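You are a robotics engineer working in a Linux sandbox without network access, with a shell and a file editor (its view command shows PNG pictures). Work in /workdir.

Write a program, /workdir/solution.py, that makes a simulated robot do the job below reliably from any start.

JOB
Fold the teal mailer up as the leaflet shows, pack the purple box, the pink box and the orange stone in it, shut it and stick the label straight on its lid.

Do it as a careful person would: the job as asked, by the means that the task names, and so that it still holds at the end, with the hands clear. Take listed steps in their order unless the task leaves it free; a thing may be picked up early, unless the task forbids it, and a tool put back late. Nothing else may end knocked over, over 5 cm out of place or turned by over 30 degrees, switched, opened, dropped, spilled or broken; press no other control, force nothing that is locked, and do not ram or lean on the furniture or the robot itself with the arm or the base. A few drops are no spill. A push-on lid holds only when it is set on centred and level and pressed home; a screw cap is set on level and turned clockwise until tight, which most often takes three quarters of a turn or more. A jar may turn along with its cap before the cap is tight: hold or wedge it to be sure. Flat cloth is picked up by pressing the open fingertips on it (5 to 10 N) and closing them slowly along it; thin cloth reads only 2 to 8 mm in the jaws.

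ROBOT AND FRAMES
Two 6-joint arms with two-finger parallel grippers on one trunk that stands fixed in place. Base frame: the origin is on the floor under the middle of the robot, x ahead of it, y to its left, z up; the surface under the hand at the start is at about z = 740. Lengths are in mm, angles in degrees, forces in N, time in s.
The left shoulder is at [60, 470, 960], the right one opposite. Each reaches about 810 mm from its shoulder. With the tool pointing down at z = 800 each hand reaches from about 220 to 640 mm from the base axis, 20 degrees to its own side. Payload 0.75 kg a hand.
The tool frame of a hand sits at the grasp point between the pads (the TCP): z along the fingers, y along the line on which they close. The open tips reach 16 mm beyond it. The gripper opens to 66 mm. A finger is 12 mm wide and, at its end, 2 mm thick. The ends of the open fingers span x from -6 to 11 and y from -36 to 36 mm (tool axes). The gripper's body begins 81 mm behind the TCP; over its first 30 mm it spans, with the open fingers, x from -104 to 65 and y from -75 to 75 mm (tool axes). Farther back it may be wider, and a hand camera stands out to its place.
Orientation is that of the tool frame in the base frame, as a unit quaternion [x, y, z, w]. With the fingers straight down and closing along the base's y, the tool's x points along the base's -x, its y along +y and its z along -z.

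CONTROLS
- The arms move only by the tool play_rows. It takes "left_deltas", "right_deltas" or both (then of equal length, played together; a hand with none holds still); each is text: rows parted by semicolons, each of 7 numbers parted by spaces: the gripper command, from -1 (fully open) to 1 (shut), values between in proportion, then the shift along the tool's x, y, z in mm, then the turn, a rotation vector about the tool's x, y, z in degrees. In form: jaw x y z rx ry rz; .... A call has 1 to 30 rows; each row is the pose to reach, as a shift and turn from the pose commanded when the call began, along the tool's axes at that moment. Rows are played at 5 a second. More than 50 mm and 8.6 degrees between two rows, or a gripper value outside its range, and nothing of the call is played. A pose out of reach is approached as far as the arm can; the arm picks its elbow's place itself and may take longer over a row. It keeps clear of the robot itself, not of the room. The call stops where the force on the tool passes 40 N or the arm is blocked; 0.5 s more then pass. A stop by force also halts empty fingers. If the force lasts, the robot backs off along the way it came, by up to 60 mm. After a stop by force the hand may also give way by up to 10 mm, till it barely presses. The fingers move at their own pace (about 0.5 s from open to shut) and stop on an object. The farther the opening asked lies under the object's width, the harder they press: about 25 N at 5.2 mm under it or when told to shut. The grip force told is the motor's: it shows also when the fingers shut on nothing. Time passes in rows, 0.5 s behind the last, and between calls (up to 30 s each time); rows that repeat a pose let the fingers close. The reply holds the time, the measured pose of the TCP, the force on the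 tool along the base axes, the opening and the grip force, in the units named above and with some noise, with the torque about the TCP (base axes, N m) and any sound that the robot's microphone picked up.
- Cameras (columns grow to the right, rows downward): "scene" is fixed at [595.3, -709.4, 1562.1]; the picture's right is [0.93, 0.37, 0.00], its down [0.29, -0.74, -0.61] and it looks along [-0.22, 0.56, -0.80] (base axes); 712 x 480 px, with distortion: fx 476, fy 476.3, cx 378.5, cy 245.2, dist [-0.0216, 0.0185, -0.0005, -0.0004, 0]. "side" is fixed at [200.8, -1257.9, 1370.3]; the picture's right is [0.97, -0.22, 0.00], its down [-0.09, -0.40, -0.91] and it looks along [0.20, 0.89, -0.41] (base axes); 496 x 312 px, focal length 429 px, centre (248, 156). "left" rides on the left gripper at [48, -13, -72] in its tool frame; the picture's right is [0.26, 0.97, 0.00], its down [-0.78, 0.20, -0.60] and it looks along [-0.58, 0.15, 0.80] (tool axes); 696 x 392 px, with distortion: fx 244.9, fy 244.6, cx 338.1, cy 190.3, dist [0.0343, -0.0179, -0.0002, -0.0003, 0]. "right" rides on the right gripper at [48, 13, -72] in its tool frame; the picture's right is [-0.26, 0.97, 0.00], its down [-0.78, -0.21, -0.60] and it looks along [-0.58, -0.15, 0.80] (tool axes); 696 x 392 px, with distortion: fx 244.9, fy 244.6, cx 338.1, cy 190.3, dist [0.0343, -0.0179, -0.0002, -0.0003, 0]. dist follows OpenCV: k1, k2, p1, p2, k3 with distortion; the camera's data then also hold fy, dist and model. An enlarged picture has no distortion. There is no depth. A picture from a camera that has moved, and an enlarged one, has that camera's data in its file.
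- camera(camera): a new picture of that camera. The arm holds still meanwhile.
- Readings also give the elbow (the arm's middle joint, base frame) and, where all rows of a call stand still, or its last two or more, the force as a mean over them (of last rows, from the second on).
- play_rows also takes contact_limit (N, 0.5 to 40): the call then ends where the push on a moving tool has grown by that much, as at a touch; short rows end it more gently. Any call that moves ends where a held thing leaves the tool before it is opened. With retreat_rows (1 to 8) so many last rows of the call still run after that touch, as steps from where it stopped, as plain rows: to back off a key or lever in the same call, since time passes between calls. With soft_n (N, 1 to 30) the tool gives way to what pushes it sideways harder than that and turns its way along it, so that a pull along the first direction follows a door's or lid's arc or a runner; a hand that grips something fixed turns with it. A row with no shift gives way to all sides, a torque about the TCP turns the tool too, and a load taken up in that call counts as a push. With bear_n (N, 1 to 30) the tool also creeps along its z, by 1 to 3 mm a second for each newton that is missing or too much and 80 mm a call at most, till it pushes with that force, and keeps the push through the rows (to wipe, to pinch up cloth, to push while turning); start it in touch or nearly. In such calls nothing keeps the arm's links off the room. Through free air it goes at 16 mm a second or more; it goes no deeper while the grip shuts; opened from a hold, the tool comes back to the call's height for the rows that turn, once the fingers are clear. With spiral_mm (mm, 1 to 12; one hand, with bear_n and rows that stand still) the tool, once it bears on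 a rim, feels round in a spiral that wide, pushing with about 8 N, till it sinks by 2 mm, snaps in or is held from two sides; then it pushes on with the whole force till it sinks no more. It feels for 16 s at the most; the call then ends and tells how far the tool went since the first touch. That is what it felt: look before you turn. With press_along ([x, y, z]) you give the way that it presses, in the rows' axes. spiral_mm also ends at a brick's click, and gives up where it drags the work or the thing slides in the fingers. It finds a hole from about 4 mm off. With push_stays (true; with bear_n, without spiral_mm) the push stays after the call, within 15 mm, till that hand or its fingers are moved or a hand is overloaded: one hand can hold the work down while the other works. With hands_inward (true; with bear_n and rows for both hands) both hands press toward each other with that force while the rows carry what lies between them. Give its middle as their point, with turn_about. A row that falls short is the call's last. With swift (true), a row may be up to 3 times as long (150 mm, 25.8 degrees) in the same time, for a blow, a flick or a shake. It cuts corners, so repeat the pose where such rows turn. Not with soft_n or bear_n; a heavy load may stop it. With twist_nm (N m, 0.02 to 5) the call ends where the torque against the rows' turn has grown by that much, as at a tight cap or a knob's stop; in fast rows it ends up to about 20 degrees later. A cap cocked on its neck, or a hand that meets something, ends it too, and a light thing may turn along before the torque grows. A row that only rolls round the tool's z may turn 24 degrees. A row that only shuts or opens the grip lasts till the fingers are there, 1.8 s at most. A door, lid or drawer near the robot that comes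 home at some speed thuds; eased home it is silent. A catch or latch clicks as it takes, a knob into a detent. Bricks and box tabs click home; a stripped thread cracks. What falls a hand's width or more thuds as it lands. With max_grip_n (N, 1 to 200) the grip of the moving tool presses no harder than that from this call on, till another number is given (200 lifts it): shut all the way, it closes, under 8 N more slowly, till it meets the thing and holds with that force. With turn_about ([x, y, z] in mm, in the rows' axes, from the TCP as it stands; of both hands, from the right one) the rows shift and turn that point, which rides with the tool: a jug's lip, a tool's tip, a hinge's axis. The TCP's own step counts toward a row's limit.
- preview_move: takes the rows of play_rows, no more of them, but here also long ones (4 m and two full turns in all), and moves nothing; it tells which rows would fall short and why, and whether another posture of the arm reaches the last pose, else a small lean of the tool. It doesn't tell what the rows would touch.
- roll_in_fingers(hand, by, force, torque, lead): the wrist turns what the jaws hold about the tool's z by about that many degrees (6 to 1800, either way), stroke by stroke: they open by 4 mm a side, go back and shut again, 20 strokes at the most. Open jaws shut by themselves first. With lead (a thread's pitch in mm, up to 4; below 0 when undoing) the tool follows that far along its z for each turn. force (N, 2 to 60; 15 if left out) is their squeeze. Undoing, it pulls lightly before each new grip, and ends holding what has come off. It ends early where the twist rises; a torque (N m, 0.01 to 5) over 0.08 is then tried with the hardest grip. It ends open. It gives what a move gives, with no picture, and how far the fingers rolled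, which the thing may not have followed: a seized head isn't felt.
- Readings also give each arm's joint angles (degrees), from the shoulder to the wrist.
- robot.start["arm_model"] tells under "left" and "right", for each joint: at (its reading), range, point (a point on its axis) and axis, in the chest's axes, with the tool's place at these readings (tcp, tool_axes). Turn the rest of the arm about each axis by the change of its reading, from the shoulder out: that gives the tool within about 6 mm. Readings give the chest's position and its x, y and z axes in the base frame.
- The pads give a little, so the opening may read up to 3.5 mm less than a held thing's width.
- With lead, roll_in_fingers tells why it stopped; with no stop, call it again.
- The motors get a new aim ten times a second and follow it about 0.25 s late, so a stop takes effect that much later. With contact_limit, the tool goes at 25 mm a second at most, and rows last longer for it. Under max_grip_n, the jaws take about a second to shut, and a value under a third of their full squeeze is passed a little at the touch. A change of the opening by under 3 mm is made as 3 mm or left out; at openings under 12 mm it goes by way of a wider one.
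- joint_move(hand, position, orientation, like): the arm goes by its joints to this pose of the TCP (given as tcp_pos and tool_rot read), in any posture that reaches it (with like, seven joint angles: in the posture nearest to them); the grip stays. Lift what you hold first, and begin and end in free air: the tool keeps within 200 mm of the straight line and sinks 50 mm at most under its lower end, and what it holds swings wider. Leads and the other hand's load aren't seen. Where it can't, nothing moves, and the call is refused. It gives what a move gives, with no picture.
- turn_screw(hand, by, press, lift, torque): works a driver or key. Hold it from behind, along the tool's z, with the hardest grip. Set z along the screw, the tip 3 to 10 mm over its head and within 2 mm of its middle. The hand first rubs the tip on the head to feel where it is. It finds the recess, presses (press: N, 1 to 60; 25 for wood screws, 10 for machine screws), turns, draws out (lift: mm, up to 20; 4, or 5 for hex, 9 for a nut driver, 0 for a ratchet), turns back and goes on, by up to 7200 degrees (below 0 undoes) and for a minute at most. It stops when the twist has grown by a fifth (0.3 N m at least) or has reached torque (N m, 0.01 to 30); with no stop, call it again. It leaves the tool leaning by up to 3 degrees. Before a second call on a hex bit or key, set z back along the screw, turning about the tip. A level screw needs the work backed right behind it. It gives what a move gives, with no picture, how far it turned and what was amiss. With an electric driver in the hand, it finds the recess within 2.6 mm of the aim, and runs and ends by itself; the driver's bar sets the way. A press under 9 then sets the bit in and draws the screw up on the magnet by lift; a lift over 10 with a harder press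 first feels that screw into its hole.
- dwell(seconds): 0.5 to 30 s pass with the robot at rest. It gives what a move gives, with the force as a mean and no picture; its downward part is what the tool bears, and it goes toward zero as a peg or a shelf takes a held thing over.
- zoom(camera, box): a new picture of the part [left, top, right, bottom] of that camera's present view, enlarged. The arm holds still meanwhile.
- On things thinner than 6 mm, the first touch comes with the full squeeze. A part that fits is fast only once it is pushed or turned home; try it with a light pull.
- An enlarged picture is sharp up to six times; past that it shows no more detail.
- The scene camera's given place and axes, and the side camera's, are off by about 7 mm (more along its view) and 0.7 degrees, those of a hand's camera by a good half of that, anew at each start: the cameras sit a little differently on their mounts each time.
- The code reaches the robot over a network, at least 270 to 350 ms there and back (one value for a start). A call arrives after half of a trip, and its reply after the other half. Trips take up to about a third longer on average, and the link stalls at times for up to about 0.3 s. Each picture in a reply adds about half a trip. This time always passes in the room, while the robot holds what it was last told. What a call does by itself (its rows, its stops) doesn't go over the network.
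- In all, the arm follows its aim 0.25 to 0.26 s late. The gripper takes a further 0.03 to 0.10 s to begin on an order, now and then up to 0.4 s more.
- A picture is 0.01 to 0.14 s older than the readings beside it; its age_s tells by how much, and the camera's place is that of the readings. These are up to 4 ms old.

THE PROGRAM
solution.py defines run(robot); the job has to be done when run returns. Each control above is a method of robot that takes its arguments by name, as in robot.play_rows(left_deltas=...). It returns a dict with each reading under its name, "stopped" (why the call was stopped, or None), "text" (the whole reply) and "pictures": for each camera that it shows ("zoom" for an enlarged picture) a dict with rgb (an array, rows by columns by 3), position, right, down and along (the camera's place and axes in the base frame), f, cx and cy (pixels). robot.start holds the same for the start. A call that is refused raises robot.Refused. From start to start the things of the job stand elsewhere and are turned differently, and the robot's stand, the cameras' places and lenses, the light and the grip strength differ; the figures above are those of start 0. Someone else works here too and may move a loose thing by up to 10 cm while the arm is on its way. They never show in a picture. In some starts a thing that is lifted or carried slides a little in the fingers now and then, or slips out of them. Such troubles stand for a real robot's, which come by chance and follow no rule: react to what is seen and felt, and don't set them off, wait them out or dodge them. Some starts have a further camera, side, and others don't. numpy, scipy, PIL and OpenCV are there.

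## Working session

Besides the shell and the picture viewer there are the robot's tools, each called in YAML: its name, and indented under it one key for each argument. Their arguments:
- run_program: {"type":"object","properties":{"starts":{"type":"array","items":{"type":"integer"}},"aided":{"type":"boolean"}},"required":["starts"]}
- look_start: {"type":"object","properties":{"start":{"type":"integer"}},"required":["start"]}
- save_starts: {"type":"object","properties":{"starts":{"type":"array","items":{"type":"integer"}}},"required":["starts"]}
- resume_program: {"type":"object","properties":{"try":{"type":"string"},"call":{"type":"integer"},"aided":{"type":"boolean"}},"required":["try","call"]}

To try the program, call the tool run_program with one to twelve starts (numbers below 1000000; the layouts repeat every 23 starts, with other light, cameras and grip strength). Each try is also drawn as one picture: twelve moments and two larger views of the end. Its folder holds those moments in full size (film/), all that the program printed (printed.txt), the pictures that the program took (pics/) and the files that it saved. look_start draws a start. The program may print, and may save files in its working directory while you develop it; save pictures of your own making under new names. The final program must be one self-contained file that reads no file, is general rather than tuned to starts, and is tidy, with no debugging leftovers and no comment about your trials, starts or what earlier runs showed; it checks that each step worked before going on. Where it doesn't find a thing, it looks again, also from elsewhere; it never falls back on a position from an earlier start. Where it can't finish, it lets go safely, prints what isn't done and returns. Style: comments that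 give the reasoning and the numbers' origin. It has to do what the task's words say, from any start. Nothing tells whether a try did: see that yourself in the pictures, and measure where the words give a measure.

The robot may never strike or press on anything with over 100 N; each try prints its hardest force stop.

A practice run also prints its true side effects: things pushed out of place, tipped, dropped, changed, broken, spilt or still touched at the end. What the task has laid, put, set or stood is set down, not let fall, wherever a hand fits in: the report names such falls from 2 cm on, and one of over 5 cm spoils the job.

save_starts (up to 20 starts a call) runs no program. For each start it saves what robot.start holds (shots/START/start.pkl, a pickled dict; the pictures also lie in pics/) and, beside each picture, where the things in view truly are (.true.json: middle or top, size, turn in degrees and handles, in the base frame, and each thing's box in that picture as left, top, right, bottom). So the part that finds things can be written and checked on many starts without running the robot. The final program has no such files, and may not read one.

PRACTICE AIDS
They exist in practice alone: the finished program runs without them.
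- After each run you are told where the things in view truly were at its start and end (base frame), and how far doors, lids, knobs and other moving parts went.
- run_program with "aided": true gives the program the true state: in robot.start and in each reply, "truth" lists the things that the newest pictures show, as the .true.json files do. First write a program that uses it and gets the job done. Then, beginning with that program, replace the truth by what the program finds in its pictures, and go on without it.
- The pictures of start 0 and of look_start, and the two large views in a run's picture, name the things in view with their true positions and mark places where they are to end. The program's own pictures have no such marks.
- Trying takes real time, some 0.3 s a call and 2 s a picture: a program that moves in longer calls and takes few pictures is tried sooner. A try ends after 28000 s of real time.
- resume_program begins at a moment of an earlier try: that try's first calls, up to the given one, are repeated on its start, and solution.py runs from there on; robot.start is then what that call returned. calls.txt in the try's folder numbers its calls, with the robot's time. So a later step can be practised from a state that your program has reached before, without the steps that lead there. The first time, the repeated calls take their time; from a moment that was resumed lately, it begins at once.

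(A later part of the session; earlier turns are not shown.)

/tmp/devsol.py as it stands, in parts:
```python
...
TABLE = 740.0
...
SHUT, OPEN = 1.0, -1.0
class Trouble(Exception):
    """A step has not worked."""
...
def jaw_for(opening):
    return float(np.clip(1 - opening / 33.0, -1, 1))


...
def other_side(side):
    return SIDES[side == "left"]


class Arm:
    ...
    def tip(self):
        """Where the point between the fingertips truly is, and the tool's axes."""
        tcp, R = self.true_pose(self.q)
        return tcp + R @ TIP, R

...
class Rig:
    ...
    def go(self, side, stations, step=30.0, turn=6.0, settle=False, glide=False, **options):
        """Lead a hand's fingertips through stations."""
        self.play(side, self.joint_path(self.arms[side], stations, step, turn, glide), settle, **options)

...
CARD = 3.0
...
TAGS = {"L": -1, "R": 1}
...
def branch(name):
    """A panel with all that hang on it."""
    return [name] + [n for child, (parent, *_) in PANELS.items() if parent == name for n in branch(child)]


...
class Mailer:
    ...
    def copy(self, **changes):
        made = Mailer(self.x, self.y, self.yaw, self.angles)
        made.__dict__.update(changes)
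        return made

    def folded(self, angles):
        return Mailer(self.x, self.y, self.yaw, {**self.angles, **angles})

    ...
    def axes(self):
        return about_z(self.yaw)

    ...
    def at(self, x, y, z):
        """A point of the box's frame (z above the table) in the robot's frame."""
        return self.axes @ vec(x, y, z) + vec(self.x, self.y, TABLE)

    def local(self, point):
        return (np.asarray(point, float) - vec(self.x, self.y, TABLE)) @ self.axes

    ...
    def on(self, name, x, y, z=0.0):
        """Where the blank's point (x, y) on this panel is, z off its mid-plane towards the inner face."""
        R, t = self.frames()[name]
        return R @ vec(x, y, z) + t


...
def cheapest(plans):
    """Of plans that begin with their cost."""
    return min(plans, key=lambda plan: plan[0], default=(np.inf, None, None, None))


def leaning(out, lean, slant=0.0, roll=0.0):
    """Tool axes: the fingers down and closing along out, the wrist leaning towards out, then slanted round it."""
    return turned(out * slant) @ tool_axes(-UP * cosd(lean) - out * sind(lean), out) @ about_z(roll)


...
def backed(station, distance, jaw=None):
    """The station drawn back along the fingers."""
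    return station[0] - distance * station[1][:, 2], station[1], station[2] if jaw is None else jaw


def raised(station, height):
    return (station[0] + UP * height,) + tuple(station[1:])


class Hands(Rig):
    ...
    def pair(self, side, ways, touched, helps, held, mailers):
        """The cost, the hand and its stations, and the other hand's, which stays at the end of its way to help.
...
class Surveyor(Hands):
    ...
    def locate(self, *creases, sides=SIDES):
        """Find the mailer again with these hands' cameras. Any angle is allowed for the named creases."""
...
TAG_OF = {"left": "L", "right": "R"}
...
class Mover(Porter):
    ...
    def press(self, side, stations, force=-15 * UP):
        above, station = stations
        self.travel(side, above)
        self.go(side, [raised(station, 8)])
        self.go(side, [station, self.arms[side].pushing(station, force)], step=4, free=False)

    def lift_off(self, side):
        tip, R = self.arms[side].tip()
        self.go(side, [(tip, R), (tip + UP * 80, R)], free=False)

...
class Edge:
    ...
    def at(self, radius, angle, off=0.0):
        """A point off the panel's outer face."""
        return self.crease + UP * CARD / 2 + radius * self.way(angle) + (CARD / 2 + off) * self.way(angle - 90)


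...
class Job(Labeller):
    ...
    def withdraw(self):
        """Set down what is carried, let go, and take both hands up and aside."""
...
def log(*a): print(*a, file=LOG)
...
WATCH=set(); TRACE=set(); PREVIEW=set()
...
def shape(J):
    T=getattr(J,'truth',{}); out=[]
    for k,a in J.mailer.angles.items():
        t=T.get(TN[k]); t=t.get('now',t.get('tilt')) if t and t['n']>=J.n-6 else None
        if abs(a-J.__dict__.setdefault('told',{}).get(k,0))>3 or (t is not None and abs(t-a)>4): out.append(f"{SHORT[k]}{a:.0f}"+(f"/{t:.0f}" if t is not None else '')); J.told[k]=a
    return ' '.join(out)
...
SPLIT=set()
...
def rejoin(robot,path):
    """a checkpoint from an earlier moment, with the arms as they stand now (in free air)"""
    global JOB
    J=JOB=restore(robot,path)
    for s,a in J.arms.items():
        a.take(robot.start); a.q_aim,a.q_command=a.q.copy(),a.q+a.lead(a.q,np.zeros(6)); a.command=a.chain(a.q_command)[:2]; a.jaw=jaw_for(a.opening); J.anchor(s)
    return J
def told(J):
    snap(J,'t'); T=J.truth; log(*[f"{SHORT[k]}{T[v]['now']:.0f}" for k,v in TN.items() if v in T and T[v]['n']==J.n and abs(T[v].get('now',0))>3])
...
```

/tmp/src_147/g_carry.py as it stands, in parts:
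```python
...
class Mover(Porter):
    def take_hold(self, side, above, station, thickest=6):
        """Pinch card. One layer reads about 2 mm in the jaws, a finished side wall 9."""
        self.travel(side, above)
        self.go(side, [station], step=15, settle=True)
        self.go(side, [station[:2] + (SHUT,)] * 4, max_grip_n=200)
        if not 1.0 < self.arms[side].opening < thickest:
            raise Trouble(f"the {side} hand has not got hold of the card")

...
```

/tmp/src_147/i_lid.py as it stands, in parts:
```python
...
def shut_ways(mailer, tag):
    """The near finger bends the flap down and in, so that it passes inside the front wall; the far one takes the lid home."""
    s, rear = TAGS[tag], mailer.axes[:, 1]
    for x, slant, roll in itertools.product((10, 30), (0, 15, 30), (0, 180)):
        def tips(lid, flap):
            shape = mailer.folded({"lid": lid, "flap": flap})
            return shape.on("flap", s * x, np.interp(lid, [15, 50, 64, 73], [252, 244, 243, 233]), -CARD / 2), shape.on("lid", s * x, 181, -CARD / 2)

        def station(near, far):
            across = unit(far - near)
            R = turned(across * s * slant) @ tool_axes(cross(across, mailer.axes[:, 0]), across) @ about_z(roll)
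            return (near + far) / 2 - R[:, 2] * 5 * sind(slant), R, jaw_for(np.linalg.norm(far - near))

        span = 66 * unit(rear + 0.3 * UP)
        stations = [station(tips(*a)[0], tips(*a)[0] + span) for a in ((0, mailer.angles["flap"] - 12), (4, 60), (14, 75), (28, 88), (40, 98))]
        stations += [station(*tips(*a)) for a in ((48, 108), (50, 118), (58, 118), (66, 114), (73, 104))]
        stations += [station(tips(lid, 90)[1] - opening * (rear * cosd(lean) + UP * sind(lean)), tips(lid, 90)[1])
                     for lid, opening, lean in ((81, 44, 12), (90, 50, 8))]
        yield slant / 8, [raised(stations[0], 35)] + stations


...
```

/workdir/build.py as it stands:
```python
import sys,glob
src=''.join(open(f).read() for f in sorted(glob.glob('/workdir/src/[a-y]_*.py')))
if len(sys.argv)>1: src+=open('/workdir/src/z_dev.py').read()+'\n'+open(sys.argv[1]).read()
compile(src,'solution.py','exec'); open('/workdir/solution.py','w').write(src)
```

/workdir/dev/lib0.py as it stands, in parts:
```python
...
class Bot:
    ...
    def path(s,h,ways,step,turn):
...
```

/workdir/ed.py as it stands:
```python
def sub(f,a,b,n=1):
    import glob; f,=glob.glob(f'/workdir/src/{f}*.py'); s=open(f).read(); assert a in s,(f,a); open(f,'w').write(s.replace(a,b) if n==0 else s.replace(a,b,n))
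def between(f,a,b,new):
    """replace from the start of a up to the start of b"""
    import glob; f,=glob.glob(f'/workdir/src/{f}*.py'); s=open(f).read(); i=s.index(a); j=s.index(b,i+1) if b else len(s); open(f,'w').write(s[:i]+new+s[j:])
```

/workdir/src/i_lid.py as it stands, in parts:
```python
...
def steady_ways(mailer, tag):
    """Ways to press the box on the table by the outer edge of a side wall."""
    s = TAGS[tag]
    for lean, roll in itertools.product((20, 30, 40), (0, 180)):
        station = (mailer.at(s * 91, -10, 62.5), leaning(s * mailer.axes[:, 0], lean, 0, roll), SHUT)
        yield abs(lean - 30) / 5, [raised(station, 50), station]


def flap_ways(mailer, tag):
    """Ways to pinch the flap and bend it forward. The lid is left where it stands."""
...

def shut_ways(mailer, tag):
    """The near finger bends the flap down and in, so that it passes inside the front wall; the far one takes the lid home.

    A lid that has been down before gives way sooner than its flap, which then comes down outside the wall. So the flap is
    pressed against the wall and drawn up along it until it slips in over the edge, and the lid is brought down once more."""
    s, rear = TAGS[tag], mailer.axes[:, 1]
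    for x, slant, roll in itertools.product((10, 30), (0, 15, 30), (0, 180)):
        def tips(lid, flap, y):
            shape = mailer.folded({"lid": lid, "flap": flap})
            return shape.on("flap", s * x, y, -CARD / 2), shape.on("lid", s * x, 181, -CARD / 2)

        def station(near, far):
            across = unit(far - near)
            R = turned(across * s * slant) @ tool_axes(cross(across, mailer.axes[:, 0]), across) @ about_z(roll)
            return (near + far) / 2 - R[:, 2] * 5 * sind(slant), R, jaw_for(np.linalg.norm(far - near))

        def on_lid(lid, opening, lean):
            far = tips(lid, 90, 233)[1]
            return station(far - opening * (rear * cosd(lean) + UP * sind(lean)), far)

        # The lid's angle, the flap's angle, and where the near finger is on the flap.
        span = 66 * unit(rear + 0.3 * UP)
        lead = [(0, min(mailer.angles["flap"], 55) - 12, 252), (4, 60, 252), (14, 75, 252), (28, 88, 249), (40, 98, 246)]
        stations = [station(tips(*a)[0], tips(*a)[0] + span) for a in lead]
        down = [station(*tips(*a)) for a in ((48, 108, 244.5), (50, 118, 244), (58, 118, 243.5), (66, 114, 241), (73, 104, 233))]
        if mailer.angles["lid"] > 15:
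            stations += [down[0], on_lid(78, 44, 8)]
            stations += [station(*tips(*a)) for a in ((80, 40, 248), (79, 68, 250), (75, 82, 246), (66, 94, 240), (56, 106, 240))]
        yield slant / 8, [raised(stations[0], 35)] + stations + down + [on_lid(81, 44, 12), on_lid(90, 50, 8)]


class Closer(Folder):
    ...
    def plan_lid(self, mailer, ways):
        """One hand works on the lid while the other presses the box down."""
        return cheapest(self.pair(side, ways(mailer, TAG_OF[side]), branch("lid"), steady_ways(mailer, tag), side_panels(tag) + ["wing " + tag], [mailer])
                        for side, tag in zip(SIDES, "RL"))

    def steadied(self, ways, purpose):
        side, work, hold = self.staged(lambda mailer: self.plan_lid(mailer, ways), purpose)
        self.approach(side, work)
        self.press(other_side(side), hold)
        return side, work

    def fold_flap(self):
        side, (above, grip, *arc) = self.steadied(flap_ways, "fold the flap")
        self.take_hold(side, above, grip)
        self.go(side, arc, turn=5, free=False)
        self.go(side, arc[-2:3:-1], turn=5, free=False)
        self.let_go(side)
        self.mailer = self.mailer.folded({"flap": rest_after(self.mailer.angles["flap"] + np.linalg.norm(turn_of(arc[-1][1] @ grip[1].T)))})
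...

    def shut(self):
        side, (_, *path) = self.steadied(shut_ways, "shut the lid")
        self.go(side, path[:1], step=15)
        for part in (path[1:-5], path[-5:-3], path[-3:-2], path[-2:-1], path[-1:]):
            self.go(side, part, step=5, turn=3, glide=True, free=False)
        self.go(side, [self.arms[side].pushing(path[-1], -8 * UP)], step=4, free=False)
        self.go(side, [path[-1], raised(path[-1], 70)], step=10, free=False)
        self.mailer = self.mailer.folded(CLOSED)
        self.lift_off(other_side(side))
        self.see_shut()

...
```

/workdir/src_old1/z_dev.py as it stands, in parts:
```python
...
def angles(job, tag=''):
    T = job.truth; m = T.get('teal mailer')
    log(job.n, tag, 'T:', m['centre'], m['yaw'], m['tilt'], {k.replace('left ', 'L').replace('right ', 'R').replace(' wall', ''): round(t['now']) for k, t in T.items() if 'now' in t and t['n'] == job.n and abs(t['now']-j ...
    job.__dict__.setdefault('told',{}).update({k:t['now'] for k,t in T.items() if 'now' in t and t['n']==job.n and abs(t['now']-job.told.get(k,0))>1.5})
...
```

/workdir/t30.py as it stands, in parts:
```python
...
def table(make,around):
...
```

```bash
cd /workdir && PYTHONPATH=. python3 - <<'E'
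from ed import *
sub('i_','''            stations += [down[0], on_lid(78, 44, 8)]
            stations += [station(*tips(*a)) for a in ((80, 40, 248), (79, 68, 250), (75, 82, 246), (66, 94, 240), (56, 106, 240))]
''','''            stations += [down[0], on_lid(78, 44, 8), station(*tips(80, 40, 248))]
            # The flap resists with up to 5 N, to which the arm gives 12 mm.
            against = [tips(*a) for a in ((79, 68, 250), (75, 82, 247), (70, 90, 245), (63, 100, 244), (55, 110, 244))]
            stations += [station(near + 12 * rear, far + 12 * rear) for near, far in against]
            down = down[1:]
''')
E
cat > x.py <<'E'
def run(robot):
    J=rejoin(robot,'161_start120/ck_19.pkl'); J.n=481
    J.mailer=J.mailer.copy(x=415,y=-7,yaw=-98).folded({'lid':45,'flap':55})
    J.withdraw(); J.locate('lid','flap'); told(J)
    J.mailer=J.mailer.folded({'lid':0})
    try: J.shut()
    except Trouble as e: log('old:',e)
    J.withdraw(); J.locate('lid','flap'); told(J); log('HALF',J.n)
    WATCH.add('shut'); SPLIT.add('shut4')
    try: J.shut()
    except Trouble as e: log('new:',e)
E
python3 build.py x.py; cat > lg.sh <<'E'
cat runs/$1_*/log.txt | sed 's/ feL.*//; s/ wL9.*//' | cut -c1-200 | awk '/^         tray/{printf " %s\n",$0;next}{printf "\n%s",$0}' | grep -v '^$' | sed 's/  */ /g'
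E
```

```text
(no output)
```

resume_program:
  try: "160_start120"
  call: 481
  aided: true

```text
start 120: the program ran to its end; ended at 1490 s after 40 calls; force stops 0; side effects: none; picture: runs/165_start120/film.png
truly, at the start (base frame, mm): teal mailer middle [394.0, -1.0, 741.0], turned 12.0 degrees; purple box middle [337.0, 313.0, 748.0], turned 18.0 degrees; teal mailer inside top [393.0, 3.0, 743.0], turned 12.0 degrees; pink box middle [319.0, -443.0, 748.0], turned 3.0 degrees; orange stone middle [356.0, -308.0, 749.0], turned -178.0 degrees; label middle [438.0, -372.0, 815.0], turned -74.0 degrees; teal mailer back wall middle [376.0, 79.0, 741.0], turned to -0.0 degrees (shut 90.0, open 0.0); teal mailer left back ear middle [266.0, 53.0, 741.0], turned to 0.0 degrees (shut 90.0, open 0.0); teal mailer lid middle [359.0, 157.0, 741.0], turned to -0.0 degrees (shut 90.0, open 0.0); teal mailer left outer wall middle [274.0, -27.0, 741.0], turned to -0.0 degrees (shut 90.0, open 0.0); teal mailer left lid wing middle [258.0, 135.0, 741.0], turned to 0.0 degrees (shut 90.0, open 0.0); teal mailer left wall top middle [242.0, -34.0, 741.0], turned to -0.0 degrees (shut 90.0, open 0.0); teal mailer right back ear middle [486.0, 102.0, 741.0], turned to 0.0 degrees (shut 90.0, open 0.0); teal mailer front wall middle [411.0, -80.0, 741.0], turned to -0.0 degrees (shut 90.0, open 0.0); teal mailer right lid wing middle [459.0, 180.0, 741.0], turned to 0.0 degrees (shut 90.0, open 0.0); teal mailer left front ear middle [301.0, -103.0, 741.0], turned to -0.0 degrees (shut 90.0, open 0.0)
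truly, at the end (base frame, mm): teal mailer middle [408.0, -2.0, 742.0], turned -98.0 degrees; purple box middle [413.0, -11.0, 751.0], turned -97.0 degrees; teal mailer inside top [412.0, -3.0, 743.0], turned -98.0 degrees; pink box middle [406.0, -43.0, 767.0], turned 172.0 degrees; orange stone middle [413.0, 22.0, 768.0], turned -100.0 degrees; label middle [438.0, -372.0, 815.0], turned -74.0 degrees; teal mailer tuck flap middle [353.0, 6.0, 859.0], turned to 40.3 degrees (shut 90.0, open 0.0); teal mailer right lid wing middle [394.0, -83.0, 814.0], turned to 90.4 degrees (shut 90.0, open 0.0); teal mailer left lid wing middle [417.0, 79.0, 814.0], turned to 90.1 degrees (shut 90.0, open 0.0); teal mailer right wall top middle [395.0, -92.0, 800.0], turned to 89.4 degrees (shut 90.0, open 0.0); teal mailer left wall top middle [421.0, 87.0, 799.0], turned to 94.9 degrees (shut 90.0, open 0.0); teal mailer left front ear middle [391.0, 91.0, 769.0], turned to 89.5 degrees (shut 90.0, open 0.0); teal mailer right outer wall middle [394.0, -95.0, 771.0], turned to 89.5 degrees (shut 90.0, open 0.0); teal mailer right inner wall middle [395.0, -88.0, 771.0], turned to 89.9 degrees (shut 90.0, open 0.0); teal mailer lid middle [418.0, -4.0, 830.0], turned to 52.0 degrees (shut 90.0, open 0.0); teal mailer left outer wall middle [421.0, 90.0, 771.0], turned to 89.6 degrees (shut 90.0, open 0.0)
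truly, parts that move: teal mailer back wall turns from 90 (shut) to 0 (open) degrees: -0 at the start, -0 to 91.3 on the way, 91 at the end; teal mailer left back ear turns from 90 (shut) to 0 (open) degrees: 0 at the start, 0 to 0 on the way, 0 at the end; teal mailer lid turns from 90 (shut) to 0 (open) degrees: -0 at the start, -0 to 86.3 on the way, 52 at the end; teal mailer left outer wall turns from 90 (shut) to 0 (open) degrees: -0 at the start, -0 to 89.6 on the way, 89.6 at the end; teal mailer left lid wing turns from 90 (shut) to 0 (open) degrees: 0 at the start, 0 to 90.1 on the way, 90.1 at the end; teal mailer left wall top turns from 90 (shut) to 0 (open) degrees: -0 at the start, -0 to 94.9 on the way, 94.9 at the end; teal mailer right back ear turns from 90 (shut) to 0 (open) degrees: 0 at the start, 0 to 0 on the way, 0 at the end; teal mailer front wall turns from 90 (shut) to 0 (open) degrees: -0 at the start, -0 to 90 on the way, 90 at the end
```

```bash
cd /workdir && cp cand_158.py solution.py; sh lg.sh 165 | tail -20
```

```text
 489 loc (415,-7,-98) d0 e(7.9,-5.3,-0.4) 572:0.79 576:0.80 li43/40 fl50/47
li40 fl47
 491 plan shut the lid 28r
 510 loc (416,-6,-98) d1 e(7.6,-4.1,-0.1) 497:0.75 506:0.76 li53/52 fl88/40 tL90/95 iL90/86
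old: the lid has not stayed shut
 518 loc (416,-7,-98) d1 e(7.6,-5.0,-0.2) 508:0.73 517:0.76 fl80/40 tL90/95 iL90/86
li52 fl40
HALF 519
 519 plan shut the lid infl
new: the hands have no room to shut the lid
```

```bash
cd /workdir && PYTHONPATH=. python3 - <<'E'
from ed import *
sub('i_','''            # The flap resists with up to 5 N, to which the arm gives 12 mm.
            against = [tips(*a) for a in ((79, 68, 250), (75, 82, 247), (70, 90, 245), (63, 100, 244), (55, 110, 244))]
            stations += [station(near + 12 * rear, far + 12 * rear) for near, far in against]
            down = down[1:]
''','''            # The flap resists with up to 5 N, to which the arm gives 12 mm.
            against = [tips(*a) for a in ((79, 68, 250), (75, 82, 247), (70, 90, 245), (63, 100, 244), (55, 110, 244))]
            stations += [station(near + 12 * rear, far + 12 * rear) for near, far in against]
            down = down[1:]
''')
sub('i_','''        return cheapest(self.pair(side, ways(mailer, TAG_OF[side]), branch("lid"), steady_ways''','''        touched = branch("lid") + ["front"] * int(mailer.angles["lid"] > 15)
        return cheapest(self.pair(side, ways(mailer, TAG_OF[side]), touched, steady_ways''')
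E
python3 build.py x.py
```

```text
(no output)
```

resume_program:
  try: "160_start120"
  call: 481
  aided: true

```text
start 120: the program ran to its end; ended at 1570 s after 92 calls; force stops 0; side effects: none; picture: runs/166_start120/film.png
truly, at the start (base frame, mm): teal mailer middle [394.0, -1.0, 741.0], turned 12.0 degrees; purple box middle [337.0, 313.0, 748.0], turned 18.0 degrees; teal mailer inside top [393.0, 3.0, 743.0], turned 12.0 degrees; pink box middle [319.0, -443.0, 748.0], turned 3.0 degrees; orange stone middle [356.0, -308.0, 749.0], turned -178.0 degrees; label middle [438.0, -372.0, 815.0], turned -74.0 degrees; teal mailer back wall middle [376.0, 79.0, 741.0], turned to -0.0 degrees (shut 90.0, open 0.0); teal mailer left back ear middle [266.0, 53.0, 741.0], turned to 0.0 degrees (shut 90.0, open 0.0); teal mailer lid middle [359.0, 157.0, 741.0], turned to -0.0 degrees (shut 90.0, open 0.0); teal mailer left outer wall middle [274.0, -27.0, 741.0], turned to -0.0 degrees (shut 90.0, open 0.0); teal mailer left lid wing middle [258.0, 135.0, 741.0], turned to 0.0 degrees (shut 90.0, open 0.0); teal mailer left wall top middle [242.0, -34.0, 741.0], turned to -0.0 degrees (shut 90.0, open 0.0); teal mailer right back ear middle [486.0, 102.0, 741.0], turned to 0.0 degrees (shut 90.0, open 0.0); teal mailer front wall middle [411.0, -80.0, 741.0], turned to -0.0 degrees (shut 90.0, open 0.0); teal mailer right lid wing middle [459.0, 180.0, 741.0], turned to 0.0 degrees (shut 90.0, open 0.0); teal mailer left front ear middle [301.0, -103.0, 741.0], turned to -0.0 degrees (shut 90.0, open 0.0)
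truly, at the end (base frame, mm): teal mailer middle [414.0, 0.0, 742.0], turned -95.0 degrees; purple box middle [419.0, -8.0, 751.0], turned -93.0 degrees; teal mailer inside top [418.0, -1.0, 743.0], turned -95.0 degrees; pink box middle [415.0, -41.0, 767.0], turned 176.0 degrees; orange stone middle [417.0, 24.0, 768.0], turned -96.0 degrees; label middle [438.0, -372.0, 815.0], turned -74.0 degrees; teal mailer tuck flap middle [358.0, 4.0, 855.0], turned to 45.4 degrees (shut 90.0, open 0.0); teal mailer right lid wing middle [405.0, -82.0, 813.0], turned to 90.4 degrees (shut 90.0, open 0.0); teal mailer left lid wing middle [418.0, 82.0, 813.0], turned to 90.1 degrees (shut 90.0, open 0.0); teal mailer right wall top middle [407.0, -90.0, 800.0], turned to 89.4 degrees (shut 90.0, open 0.0); teal mailer left wall top middle [421.0, 90.0, 799.0], turned to 95.0 degrees (shut 90.0, open 0.0); teal mailer lid middle [424.0, -1.0, 830.0], turned to 52.8 degrees (shut 90.0, open 0.0); teal mailer right outer wall middle [406.0, -94.0, 771.0], turned to 89.5 degrees (shut 90.0, open 0.0); teal mailer right inner wall middle [407.0, -86.0, 771.0], turned to 89.9 degrees (shut 90.0, open 0.0); teal mailer left outer wall middle [421.0, 93.0, 771.0], turned to 89.6 degrees (shut 90.0, open 0.0); teal mailer left inner wall middle [421.0, 86.0, 770.0], turned to 84.8 degrees (shut 90.0, open 0.0)
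truly, parts that move: teal mailer back wall turns from 90 (shut) to 0 (open) degrees: -0 at the start, -0 to 91.3 on the way, 91.1 at the end; teal mailer left back ear turns from 90 (shut) to 0 (open) degrees: 0 at the start, 0 to 0 on the way, 0 at the end; teal mailer lid turns from 90 (shut) to 0 (open) degrees: -0 at the start, -0 to 86.3 on the way, 52.8 at the end; teal mailer left outer wall turns from 90 (shut) to 0 (open) degrees: -0 at the start, -0 to 89.6 on the way, 89.6 at the end; teal mailer left lid wing turns from 90 (shut) to 0 (open) degrees: 0 at the start, 0 to 90.1 on the way, 90.1 at the end; teal mailer left wall top turns from 90 (shut) to 0 (open) degrees: -0 at the start, -0 to 95 on the way, 95 at the end; teal mailer right back ear turns from 90 (shut) to 0 (open) degrees: 0 at the start, 0 to 0 on the way, 0 at the end; teal mailer front wall turns from 90 (shut) to 0 (open) degrees: -0 at the start, -0 to 90.7 on the way, 90.7 at the end
```

```bash
cd /workdir && cp cand_158.py solution.py; sh lg.sh 166 | sed -n '/HALF/,$p'
```

```text
HALF 519
 519 plan shut the lid 36r
 525 shut2 r A [ 30.6 93.4 213. ] B [ 30.5 30.2 194. ] lag [0.3 1.1 1.3] F [-1. 1. 2.] o 66.0 0.1 tray[-4. -9. 2.]0.3 fr90 ba91 li52 fl41
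 527 shut4 r A [ 30.2 76.3 199.1] B [ 30.5 13.1 180.2] lag [-0. 0.4 -1.1] F [-8. 6. 0.] o 66.0 0.1 tray[-4. -9. 2.]-0.7 fr90 ba91 li52 fl41
 529 shut4 r A [ 30.8 53.3 180.5] B [ 30.8 -9.9 161.5] lag [ 0.4 -0.2 -0.6] F [-8. 5. -1.] o 66.0 0.0 tray[-4. -9. 2.]-0.7 fr90 ba91 li52 fl41
 531 shut4 r A [ 30.7 37. 157.8] B [ 30.9 -26.1 138.5] lag [0.4 0.9 2.3] F [-6. 4. -1.] o 66.0 0.1 tray[-4. -9. 2.]-0.7 fr90 li52 fl41
 533 shut4 r A [ 29.9 -35.5 117.3] B [ 29.8 27.7 136.1] lag [-0.5 -0.7 2. ] F [-0. -0. 3.] o 66.0 0.1 tray[-4. -9. 2.]-0.7 fr90 li58 fl41
 535 shut4 r A [ 30.6 -33.7 101.7] B [ 30.6 4.5 110.9] lag [0.3 1.8 1.1] F [-1. 1. 2.] o 39.3 0.1 tray[-4. -9. 1.]-0.7 fr90 li66 fl41
 537 shut4 r A [ 30.5 -55.5 72.8] B [ 30.6 -13.7 78.8] lag [0.2 1.9 0.7] F [-1. 1. 3.] o 42.3 0.1 tray[-4. -9. 1.]-0.7 fr90 li82 fl41
 539 shut4 r A [ 29.2 -77.2 64.2] B [ 29.5 -13.9 75.8] lag [-1. 1.3 0.3] F [-7. 4. -1.] o 64.4 0.0 tray[-4. -9. 1.]-0.7 fr90 li79 fl44
 541 shut4 r A [ 27.2 -65. 50.1] B [ 26.4 -11.9 75.9] lag [-3.6 -8.5 -0.8] F [-0. -2. 3.] o 59.1 0.9 tray[-4. -9. 1.]0.3 fr90 li81 fl73
 543 shut4 r A [ 27.3 -59.5 54.1] B [ 26.6 -13.4 78.5] lag [ -3.4 -11.5 -2.9] F [-4. -2. -3.] o 52.2 1.9 tray[-5. -6. 1.]1.3 fr91 li80 fl76
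 545 shut4 r A [ 25.5 -55.3 66.3] B [ 24.5 -12.8 87.1] lag [ -5.3 -12.8 -0.1] F [ 1. -5. -3.] o 47.4 2.4 tray[-5. -5. 1.]1.3 fr91 li75 fl84
 547 shut4 r A [ 24.9 -49.3 76.9] B [24. -9.9 93.6] lag [ -5.9 -13.8 -1.2] F [ 2. -5. -2.] o 42.8 2.0 tray[-5. -4. 1.]2.3 fr91 li69 fl89
 549 shut4 r A [ 24.8 -42.1 87.7] B [ 24. -5.3 101.5] lag [ -5.9 -14.8 -1.8] F [ 1. -5. -2.] o 39.3 1.7 tray[-7. -3. 1.]3.3 fr91 li63 fl94
 551 shut4 r A [ 25.4 -43.9 95.6] B [ 24.8 -10.9 107.6] lag [ -5.3 -12.1 -0.3] F [-5. -2. -2.] o 35.2 1.3 tray[-7. -2. 1.]3.3 fr91 li61 fl83
 553 shut4 r A [ 26.1 -44.8 84.6] B [ 25.8 -13.5 100.7] lag [-4.4 -8.6 0.4] F [ 0. -2. 3.] o 35.2 1.3 tray[-7. -2. 1.]3.3 fr91 li66 fl87
 555 shut4 r A [ 26.5 -47.5 74.4] B [ 26.1 -17. 91.8] lag [-4. -6.9 0.2] F [ 1. -2. 3.] o 35.2 2.0 tray[-7. -2. 1.]3.3 fr91 li72 fl85
 557 shut4 r A [ 26.1 -53.6 71.9] B [ 25.6 -21. 85. ] lag [-4.5 -7.8 1.1] F [ 6. -6. 2.] o 35.2 1.6 tray[-7. -2. 1.]3.3 fr91 li76 fl68
 559 shut4 r A [ 27.4 -59.2 67.7] B [ 27.3 -18. 76.6] lag [-3. -1.5 2.2] F [ 4. -4. 3.] o 42.1 0.0 tray[-7. -2. 1.]3.3 fr91 li80 fl52
 561 shut4 r A [ 27.6 -66.3 60.6] B [ 27.5 -16.5 67.8] lag [-2.8 0.2 4.1] F [ 5. -3. 4.] o 50.4 0.6 tray[-7. -2. 1.]3.3 fr91 li86 fl50
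 563 shut5 r A [ 28.8 -66.5 59.3] B [ 27.9 -16.4 66.8] lag [-8.7 3. 14.7] F [-2. 0. 12.] o 50.6 0.9 tray[-7. -2. 1.]3.3 fr91 li86 fl41
 565 shut6 r A [ 31. -66.1 126. ] B [ 31.1 -16.2 132.9] lag [ 0.7 0.5 -0.6] F [ 1. 0. -3.] o 50.4 0.1 tray[-7. -2. 1.]3.3 fr91 li53 fl45
 571 loc (422,-4,-94) d7 e(7.6,-4.1,0.6) 495:0.74 466:0.75 fl88/45 tL90/95 iL90/85
new: the lid has not stayed shut
```

```bash
cd /workdir && grep -n "def touching" -A8 src/*.py | cut -d- -f3-; grep -n "def push_round" -A12 src/h_fold.py; grep -n "def approach" -A8 src/*.py | cut -d- -f3-; sed -n 328,385p src/b_see.py; grep -n "def locate" -A40 src/e_survey.py | cut -d- -f2-
```

```text
src/h_fold.py:114:def touching(mailer, name, spot, R):
    """The station at which the shut fingers, with their tips over this spot, just touch the panel's outer face."""
    Q, t = mailer.frames()[name]
    local = np.vstack([FINGER.points, FINGER.points * (1, -1, 1)]) @ R.T @ Q + (*spot, 0)
    depth = local[inside(PANELS[name][3], local[:, :2]), 2].max()
    return t + Q @ vec(*spot, -CARD / 2 - depth), R, SHUT


def ear_ways(mailer, name):
315:    def push_round(self, side, name, stations, start):
316-        """Push a panel round along an arc that begins at this angle, and go back with it to where it comes to rest."""
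317-        arc = stations[1:]
318-        self.go(side, arc[:1], step=15)
319-        self.go(side, arc[1:], step=10, free=False)
320-        back = [s for s, a in zip(arc, np.linspace(start, peak_of(name), len(arc))) if a > rest_of(name) - 28][::-1]
321-        self.go(side, back + [backed(back[-1], 50)], step=15)
322-
323-    def plan_crease(self, mailer, name, side):
324-        """This hand bends a crease. The other pinches an upright panel, presses on the floor, or does both in turn."""
325-        def hoisting(holds):
326-            return [(cost, hold + [hoisted(mailer, hold[-1], edges(mailer, name)[0].crease)] * ("front ear" not in name)) for cost, hold in holds]
327-
src/d_shape.py:245:    def approach(self, side, stations):
        """Bring a hand to the first of its stations, after sending the other aside if that one is near any."""
        other = self.station(other_side(side))
        if min(np.linalg.norm(other[0] - s[0]) for s in stations) < 330:
            self.park(other_side(side))
        self.travel(side, stations[0])


def silhouette(view, mailer, names):
    mask, frames = np.zeros(view.card.shape, np.uint8), mailer.frames()
    for name in names:
        R, t = frames[name]
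        cv2.fillPoly(mask, [np.round(np.clip(view.project(RIMS[name][0] @ R.T + t), -2000, 2000)).astype(np.int32)], 1)
    return mask


def scan_crease(mailer, views, name):
    """The mailer with this crease at the angle at which its panels best fill the teal that the others leave over."""
    others = [n for n in PANELS if n not in branch(name)]
    spare = [view.card * (1 - cv2.dilate(silhouette(view, mailer, others), np.ones((5, 5), np.uint8))) for view in views]

    def score(angle):
        # Where the views cannot tell, two pixels a degree keep the expected angle.
        shape = mailer.folded({name: angle})
        return sum((image * silhouette(view, shape, branch(name))).sum() for view, image in zip(views, spare)) - 2 * abs(angle - mailer.angles[name])

    return mailer.folded({name: max([mailer.angles[name], *range(0, 121, 3)], key=score)})


def match_mailer(expected, views, creases):
    """The mailer as these views show it, and how well it fits. Any angle is allowed for the named creases."""
    # Held by one side only, the back wall may lean by 3 degrees, which shows at the top of the lid.
    rigid = [name for tag in expected.locked() for name in side_panels(tag) + ["front"]] + ["back"] * (len(expected.locked()) == 2)

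    def fitted(mailer):
        moving = [name for name, angle in mailer.angles.items() if name in creases or (abs(angle) > 5 and name not in rigid)]
        loose = {"x": 15, "y": 15, "yaw": 6, **dict.fromkeys(moving, 4)}
        return fit_mailer(mailer, views, loose, (0.7, 0.15))[::2]      # calibrated, the cameras are good to 0.7 mm and 0.15 degrees

    def better(found, mailer):
        other = fitted(mailer)
        return other if other[1]["share"] > found[1]["share"] + 0.06 and other[1]["good"] > 0.8 * found[1]["good"] else found

    found = expected,
    for _ in range(1 + (len(creases) > 2)):
        mailer = found[0]
        for name in creases * (1 + (len(creases) > 2)):
            mailer = scan_crease(mailer, views, name)
        for tag in TAGS:
            if "inner " + tag in creases and mailer.angles["outer " + tag] > 70:     # only a rolled side stays upright
                mailer = mailer.folded(dict.fromkeys(side_panels(tag), 90))
        found = fitted(mailer)
    # With its back wall creased but free, the mailer may rock back on that crease, or come forward again.
    if found[1]["share"] < 0.75 and not rigid and 5 < expected.angles["back"] < 60:
        for back, part in itertools.product((15, 28, 42), (0, 0.6, 1)):
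            found = better(found, expected.folded({"back": back, "floor": back * part}))
    # A panel that is seen against other card shows only by its cut edge, which the fit finds from up to 8 degrees off.
    for name, change in itertools.product(creases, (-16, 16)):
        if found[0].angles[name] > 20:
            found = better(found, found[0].folded({name: found[0].angles[name] + change}))
    mailer, fit = found
    return mailer.folded({"floor": mailer.angles["floor"] * (mailer.angles["floor"] > 5)}), fit
120:    def locate(self, *creases, sides=SIDES):
        """Find the mailer again with these hands' cameras. Any angle is allowed for the named creases."""
        for distance, slant in ((340, 45), (380, 25), (460, 0)):
            views = [self.peer(side, self.mailer.at(0, 30, 30), distance, slant) for side in sides]
            for mailer in (self.mailer, None):
                mailer, fit = match_mailer(mailer or search_mailer(self.mailer, views), views, creases)
                if fit["share"] > 0.6 and fit["good"] > 50:
                    self.mailer = mailer
                    return
        raise Trouble("the mailer is not to be seen in the shape that it should have")
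```

```bash
cd /workdir && cp /tmp/i_lid_158.py src/i_lid.py && PYTHONPATH=. python3 - <<'E'
from ed import *
sub('i_','''        station = (mailer.at(s * 91, -10, 62.5),''','''        station = (mailer.at(s * 90, -10, 62.5),''')
sub('i_','''def shut_ways(mailer, tag):
''','''def reopen_ways(mailer, tag):
    """Ways to reach in under the flap of a half-open lid and push the lid back, a little past upright."""
    s = TAGS[tag]
    for lean, slant, roll in itertools.product((45, 60), (0, 20, 40), (0, 90, 180, 270)):
        R = leaning(-mailer.axes[:, 1], lean, -s * slant, roll)
        before = (mailer.at(s * 20, -108, 76), R, SHUT)
        arc = [(mailer.folded({"lid": a}).on("lid", s * 20, 190, CARD / 2 + 3), R, SHUT) for a in np.linspace(mailer.angles["lid"], -10, 8)]
        yield slant / 8, [raised(before, 70), before] + arc


def shut_ways(mailer, tag):
''')
sub('i_','''        stations = [station(tips(*a)[0], tips(*a)[0] + span) for a in ((0, mailer.angles["flap"] - 12), (4, 60), (14, 75), (28, 88), (40, 98))]
''','''        # A lid that has been down before stays ajar, and gives way sooner.
        ajar = max(mailer.angles["lid"], 0)
        lead = [(ajar, mailer.angles["flap"] - 12)] + [(min(lid + 1.5 * ajar, 48), flap) for lid, flap in ((4, 60), (14, 75), (28, 88), (40, 98))]
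        stations = [station(tips(*a)[0], tips(*a)[0] + span) for a in lead]
''')
sub('i_','''        self.press(other_side(side), hold)
        return side, work
''','''        self.press(other_side(side), hold)
        self.check_steady(other_side(side))
        return side, work

    def check_steady(self, side):
        """On the wall the fingertips are 59 to 64 mm above the table."""
        if self.arms[side].tip()[0][2] < TABLE + 55:
            raise Trouble(f"the {side} hand has slipped off the wall")
''')
sub('i_','''    def shut(self):
        side, (_, *path) = self.steadied(shut_ways, "shut the lid")
        self.go(side, path[:1], step=15)
        for part in (path[1:7], path[7:9], path[9:10], path[10:11], path[11:]):
            self.go(side, part, step=5, turn=3, glide=True, free=False)
''','''    def reopen(self):
        side, (_, before, *arc) = self.steadied(reopen_ways, "open the lid again")
        self.go(side, [before], step=15)
        self.go(side, arc, step=8, free=False)
        self.go(side, arc[:3:-1] + [backed(arc[4], 90)], step=12, free=False)
        self.mailer = self.mailer.folded({"lid": 20, "flap": 40})
        self.lift_off(other_side(side))
        self.locate("lid", "flap")

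    def shut(self):
        if self.mailer.angles["lid"] > 30:       # from there on the lid would go down before the flap is bent enough
            self.reopen()
        side, (_, *path) = self.steadied(shut_ways, "shut the lid")
        self.go(side, path[:1], step=15)
        for part in (path[1:7], path[7:9], path[9:10], path[10:11], path[11:]):
            self.go(side, part, step=5, turn=3, glide=True, free=False)
''')
E
cat > x.py <<'E'
def run(robot):
    J=rejoin(robot,'161_start120/ck_19.pkl'); J.n=481
    J.mailer=J.mailer.copy(x=415,y=-7,yaw=-98).folded({'lid':45,'flap':55})
    J.withdraw(); J.locate('lid','flap'); told(J)
    J.mailer=J.mailer.folded({'lid':0})
    try: J.shut()
    except Trouble as e: log('old:',e)
    J.withdraw(); J.locate('lid','flap'); told(J); log('HALF',J.n)
    WATCH.update(['shut','reopen']); SPLIT.add('shut6')
    try: J.shut()
    except Trouble as e: log('new:',e)
E
python3 build.py x.py
```

```text
(no output)
```

resume_program:
  try: "160_start120"
  call: 481
  aided: true

```text
start 120: the program ran to its end; ended at 1599 s after 94 calls; force stops 0; side effects: none; picture: runs/167_start120/film.png
truly, at the start (base frame, mm): teal mailer middle [394.0, -1.0, 741.0], turned 12.0 degrees; purple box middle [337.0, 313.0, 748.0], turned 18.0 degrees; teal mailer inside top [393.0, 3.0, 743.0], turned 12.0 degrees; pink box middle [319.0, -443.0, 748.0], turned 3.0 degrees; orange stone middle [356.0, -308.0, 749.0], turned -178.0 degrees; label middle [438.0, -372.0, 815.0], turned -74.0 degrees; teal mailer back wall middle [376.0, 79.0, 741.0], turned to -0.0 degrees (shut 90.0, open 0.0); teal mailer left back ear middle [266.0, 53.0, 741.0], turned to 0.0 degrees (shut 90.0, open 0.0);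 teal mailer lid middle [359.0, 157.0, 741.0], turned to -0.0 degrees (shut 90.0, open 0.0); teal mailer left outer wall middle [274.0, -27.0, 741.0], turned to -0.0 degrees (shut 90.0, open 0.0); teal mailer left lid wing middle [258.0, 135.0, 741.0], turned to 0.0 degrees (shut 90.0, open 0.0); teal mailer left wall top middle [242.0, -34.0, 741.0], turned to -0.0 degrees (shut 90.0, open 0.0); teal mailer right back ear middle [486.0, 102.0, 741.0], turned to 0.0 degrees (shut 90.0, open 0.0); teal mailer front wall middle [411.0, -80.0, 741.0], turned to -0.0 degrees (shut 90.0, open 0.0); teal mailer right lid wing middle [459.0, 180.0, 741.0], turned to 0.0 degrees (shut 90.0, open 0.0); teal mailer left front ear middle [301.0, -103.0, 741.0], turned to -0.0 degrees (shut 90.0, open 0.0)
truly, at the end (base frame, mm): teal mailer middle [412.0, -1.0, 742.0], turned -96.0 degrees; purple box middle [417.0, -9.0, 751.0], turned -94.0 degrees; teal mailer inside top [416.0, -2.0, 743.0], turned -96.0 degrees; pink box middle [411.0, -42.0, 767.0], turned 174.0 degrees; orange stone middle [416.0, 23.0, 768.0], turned -97.0 degrees; label middle [438.0, -372.0, 815.0], turned -74.0 degrees; teal mailer tuck flap middle [358.0, 5.0, 860.0], turned to 41.2 degrees (shut 90.0, open 0.0); teal mailer right lid wing middle [401.0, -82.0, 814.0], turned to 90.4 degrees (shut 90.0, open 0.0); teal mailer left lid wing middle [418.0, 81.0, 814.0], turned to 90.1 degrees (shut 90.0, open 0.0); teal mailer right wall top middle [402.0, -91.0, 800.0], turned to 89.4 degrees (shut 90.0, open 0.0); teal mailer left wall top middle [421.0, 88.0, 799.0], turned to 94.9 degrees (shut 90.0, open 0.0); teal mailer left front ear middle [392.0, 92.0, 769.0], turned to 89.5 degrees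 (shut 90.0, open 0.0); teal mailer right outer wall middle [402.0, -94.0, 771.0], turned to 89.5 degrees (shut 90.0, open 0.0); teal mailer lid middle [423.0, -2.0, 831.0], turned to 51.4 degrees (shut 90.0, open 0.0); teal mailer right inner wall middle [403.0, -87.0, 771.0], turned to 89.9 degrees (shut 90.0, open 0.0); teal mailer left outer wall middle [422.0, 92.0, 771.0], turned to 89.6 degrees (shut 90.0, open 0.0)
truly, parts that move: teal mailer back wall turns from 90 (shut) to 0 (open) degrees: -0 at the start, -0 to 91.3 on the way, 90.9 at the end; teal mailer left back ear turns from 90 (shut) to 0 (open) degrees: 0 at the start, 0 to 89.5 on the way, 89.4 at the end; teal mailer lid turns from 90 (shut) to 0 (open) degrees: -0 at the start, -10.9 to 86.9 on the way, 51.4 at the end; teal mailer left outer wall turns from 90 (shut) to 0 (open) degrees: -0 at the start, -0 to 89.6 on the way, 89.6 at the end; teal mailer left lid wing turns from 90 (shut) to 0 (open) degrees: 0 at the start, 0 to 90.1 on the way, 90.1 at the end; teal mailer left wall top turns from 90 (shut) to 0 (open) degrees: -0 at the start, -0 to 95 on the way, 94.9 at the end; teal mailer right back ear turns from 90 (shut) to 0 (open) degrees: 0 at the start, 0 to 0 on the way, 0 at the end; teal mailer front wall turns from 90 (shut) to 0 (open) degrees: -0 at the start, -0 to 90 on the way, 90 at the end
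```

```bash
cd /workdir && cp cand_158.py solution.py; sh lg.sh 167 | sed -n '/HALF/,$p'
```

```text
HALF 519
 519 plan open the lid again 82r
 525 reopen2 r A [ 21.4 -105.3 75.7] B [ 21.4 -105.3 75.7] lag [ 1.4 2.7 -0.3] F [-1. -1. 2.] o 0.0 21.6 tray[-4. -8. 2.]0.3 fr90 ba91 li52 fl40
 527 reopen3 r A [ 18.1 61.5 139.8] B [ 18.1 61.5 139.8] lag [-1.9 -2.8 1.6] F [ 5. -4. 0.] o 0.0 21.3 tray[-4. -9. 2.]0.3 fr90 li-11 fl36
 529 reopen4 r A [ 20.4 -36.2 197.4] B [ 20.4 -36.2 197.4] lag [ 0.4 0.4 -0.7] F [-1. 0. -4.] o 0.0 21.0 tray[-4. -9. 2.]0.3 fr90 ba89 li6 fl36
 535 loc (415,-6,-98) d1 e(8.4,-3.9,-0.2) 700:0.84 704:0.85 li6/6 fl36/36
 535 plan shut the lid 37r
 541 shut4 r A [ 31.6 90.8 216.7] B [ 31.6 27.6 197.7] lag [1.3 1.6 0.5] F [-2. 1. 2.] o 66.0 0.0 tray[-3. -9. 2.]0.2 fr90 ba89 li6 fl36
 543 shut6 r A [ 30.8 58.1 193.8] B [ 30.6 -5.1 174.9] lag [0.3 0.7 1.5] F [-7. 5. 2.] o 66.0 0.0 tray[-3. -9. 1.]0.2 fr90 ba90 li19 fl41
 545 shut6 r A [ 29.3 40.1 173.8] B [ 29.2 -23.1 155. ] lag [-1.1 -0. 3.8] F [-8. 4. 1.] o 66.0 0.1 tray[-3. -9. 1.]0.2 fr90 ba90 li31 fl51
 547 shut6 r A [ 27.6 -41.5 127. ] B [ 27.1 21.9 145.6] lag [-3. -5.1 2.9] F [ 2. -1. 5.] o 66.0 0.0 tray[-3. -9. 1.]0.2 fr90 li46 fl65
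 549 shut6 r A [ 26.5 -50.2 106.3] B [ 25.7 13.1 125.2] lag [-4.2 -9.5 2.6] F [ 1. -3. 4.] o 66.0 0.1 tray[-3. -9. 1.]0.2 fr90 li57 fl74 oL90 tL95 iL85
 551 shut6 r A [ 25.4 -45.3 102.1] B [ 24.9 -6.1 111.1] lag [-5.2 -9.3 1.3] F [ 7. -7. 3.] o 40.2 1.7 tray[-4. -5. 1.]2.2 fr90 li60 fl79 oL90 tL95 iL85
 553 shut6 r A [ 24.9 -43.1 99. ] B [ 24.5 -9.6 111. ] lag [ -5.7 -11. 3.1] F [-3. -2. 2.] o 35.6 1.8 tray[-4. -5. 1.]2.2 fr90 li61 fl84 oL90 tL95 iL85
 555 shut6 r A [ 25.5 -46.5 87.2] B [ 25.1 -15. 103.4] lag [ -5. -10.3 3. ] F [ 1. -4. 4.] o 35.4 1.3 tray[-4. -4. 1.]2.2 fr90 li68 fl84 oL90 tL95 iL85
 557 shut6 r A [ 25.5 -50.1 75.5] B [ 25.2 -19.3 92.9] lag [-5. -9.4 1.2] F [ 1. -4. 4.] o 35.4 1.2 tray[-4. -4. 1.]2.2 fr90 li75 fl80 oL90 tL95 iL85
 559 shut6 r A [ 24.5 -56. 72.3] B [ 24.2 -23.4 85.5] lag [ -6. -10.1 1.5] F [ 4. -5. 2.] o 35.2 0.1 tray[-4. -4. 1.]2.2 fr90 li77 fl66 oL90 tL95 iL85
 561 shut6 r A [ 26.9 -63. 67.8] B [ 26.6 -18.9 77.2] lag [-3.6 -3.8 2.6] F [ 3. -3. 3.] o 45.1 0.0 tray[-4. -4. 1.]2.2 fr90 li79 fl51 oL90 tL95 iL85
 563 shut6 r A [ 27.2 -68.4 60.6] B [ 26.7 -17.8 67.9] lag [-3.4 -1.5 4.2] F [ 4. -3. 3.] o 51.1 0.0 tray[-4. -4. 1.]2.2 fr90 li86 fl46 oL90 tL95 iL85
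 565 shut7 r A [ 27.8 -68.2 58.6] B [ 26.8 -17.7 66.2] lag [-9.7 1.5 14. ] F [-4. -0. 14.] o 51.1 0.2 tray[-4. -4. 1.]2.2 fr90 li87 fl32 oL90 tL95 iL85
 567 shut8 r A [ 30.8 -67.5 126. ] B [ 30.8 -16.9 133.2] lag [ 0.5 -0.6 -0.5] F [-0. -1. -3.] o 51.1 0.0 tray[-4. -4. 1.]2.2 fr90 li51 fl41
 573 loc (419,-5,-96) d4 e(7.1,-4.2,0.2) 464:0.77 494:0.81 li53/51 fl88/41 tL90/95 iL90/85
new: the lid has not stayed shut
```

```bash
cd /workdir && PYTHONPATH=. python3 - <<'E'
from ed import *
sub('i_','''        # A lid that has been down before stays ajar, and gives way sooner.
        ajar = max(mailer.angles["lid"], 0)
        lead = [(ajar, mailer.angles["flap"] - 12)] + [(min(lid + 1.5 * ajar, 48), flap) for lid, flap in ((4, 60), (14, 75), (28, 88), (40, 98))]
        stations = [station(tips(*a)[0], tips(*a)[0] + span) for a in lead]
''','''        stations = [station(tips(*a)[0], tips(*a)[0] + span) for a in ((0, mailer.angles["flap"] - 12), (4, 60), (14, 75), (28, 88), (40, 98))]
''')
sub('i_','''def reopen_ways(mailer, tag):
''','''def overbend_ways(mailer, tag):
    """Ways to bend the flap farther than the wrist can follow: the jaws open a little, and the upper finger pushes it on.

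    That push takes the lid back to its stop, 10 degrees past upright."""
    for cost, stations in flap_ways(mailer, tag):
        R = stations[-5][1]
        below = 10 * R[:, 1] * -np.sign(R[2, 1])
        shapes = [mailer.folded({"lid": lid, "flap": flap}) for lid, flap in ((4, 100), (0, 115), (-7, 130), (-10, 145), (-10, 160))]
        x = mailer.local(stations[1][0])[0]
        yield cost, stations + [(shape.on("flap", x, 246, -CARD / 2) + below, R, jaw_for(20)) for shape in shapes]


def reopen_ways(mailer, tag):
''')
sub('i_','''        self.mailer = self.mailer.folded({"lid": 20, "flap": 40})
        self.lift_off(other_side(side))
        self.locate("lid", "flap")

    def shut(self):
        if self.mailer.angles["lid"] > 30:       # from there on the lid would go down before the flap is bent enough
            self.reopen()
''','''        self.mailer = self.mailer.folded({"lid": 6, "flap": 40})
        self.lift_off(other_side(side))
        self.locate("lid", "flap")

    def overbend(self):
        side, (above, grip, *arc) = self.steadied(overbend_ways, "fold the flap again")
        self.take_hold(side, above, grip)
        self.go(side, arc[:-5], turn=5, free=False)
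        self.go(side, arc[-5:], step=5, turn=4, glide=True, free=False)
        self.go(side, arc[-2:-6:-1] + [raised(arc[-5], 15), backed(raised(arc[-5], 15), 60)], step=10, free=False)
        self.mailer = self.mailer.folded({"lid": 0, "flap": 80})
        self.lift_off(other_side(side))
        self.locate("lid", "flap")

    def shut(self):
        # A lid that has been down before stays ajar, and its crease is too soft to bend the flap against.
        if self.mailer.angles["lid"] > 15:
            self.reopen()
            self.overbend()
''')
E
cat > x.py <<'E'
def run(robot):
    J=rejoin(robot,'161_start120/ck_19.pkl'); J.n=481
    J.mailer=J.mailer.copy(x=415,y=-7,yaw=-98).folded({'lid':45,'flap':55})
    J.withdraw(); J.locate('lid','flap'); told(J)
    J.mailer=J.mailer.folded({'lid':0})
    try: J.shut()
    except Trouble as e: log('old:',e)
    J.withdraw(); J.locate('lid','flap'); told(J); log('HALF',J.n)
    WATCH.update(['shut','overbend']); SPLIT.update(['overbend4'])
    try: J.shut()
    except Trouble as e: log('new:',e)
E
python3 build.py x.py; grep -n "def take_hold" -A14 src/g_carry.py; grep -n "def carried" -A8 src/*.py | cut -d- -f3-
```

```text
60:    def take_hold(self, side, above, station, thickest=6):
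61-        """Pinch card. One layer reads about 2 mm in the jaws, a finished side wall 9."""
62-        self.travel(side, above)
63-        self.go(side, [station], step=15, settle=True)
64-        self.go(side, [station[:2] + (SHUT,)] * 4, max_grip_n=200)
65-        if not 1.0 < self.arms[side].opening < thickest:
66-            raise Trouble(f"the {side} hand has not got hold of the card")
67-
68-    def bear_down(self, side, force):
69-        """The arms give 4 mm for each newton sideways, so a hand holds the mailer by pressing it on the table."""
70-        arm = self.arms[side]
71-        self.go(side, [arm.pushing(arm.tip() + (arm.jaw,), -force * UP)], step=5, free=False)
72-
73-    def let_go(self, side, distance=55, opening=40):
74-        station = self.arms[side].tip() + (SHUT,)
src/g_carry.py:9:def carried(station, name, before, after):
    """The station of a hand that holds this panel, once the mailer has moved or folded."""
    (R, t), (Q, u) = before.frames()[name], after.frames()[name]
    return u + Q @ R.T @ (station[0] - t), Q @ R.T @ station[1], SHUT


def pinch_ways(mailer, name):
    """Ways to take an upright panel from above, 18 mm under its top edge, with the pads in its plane."""
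    Q = mailer.frames()[name][0]
```

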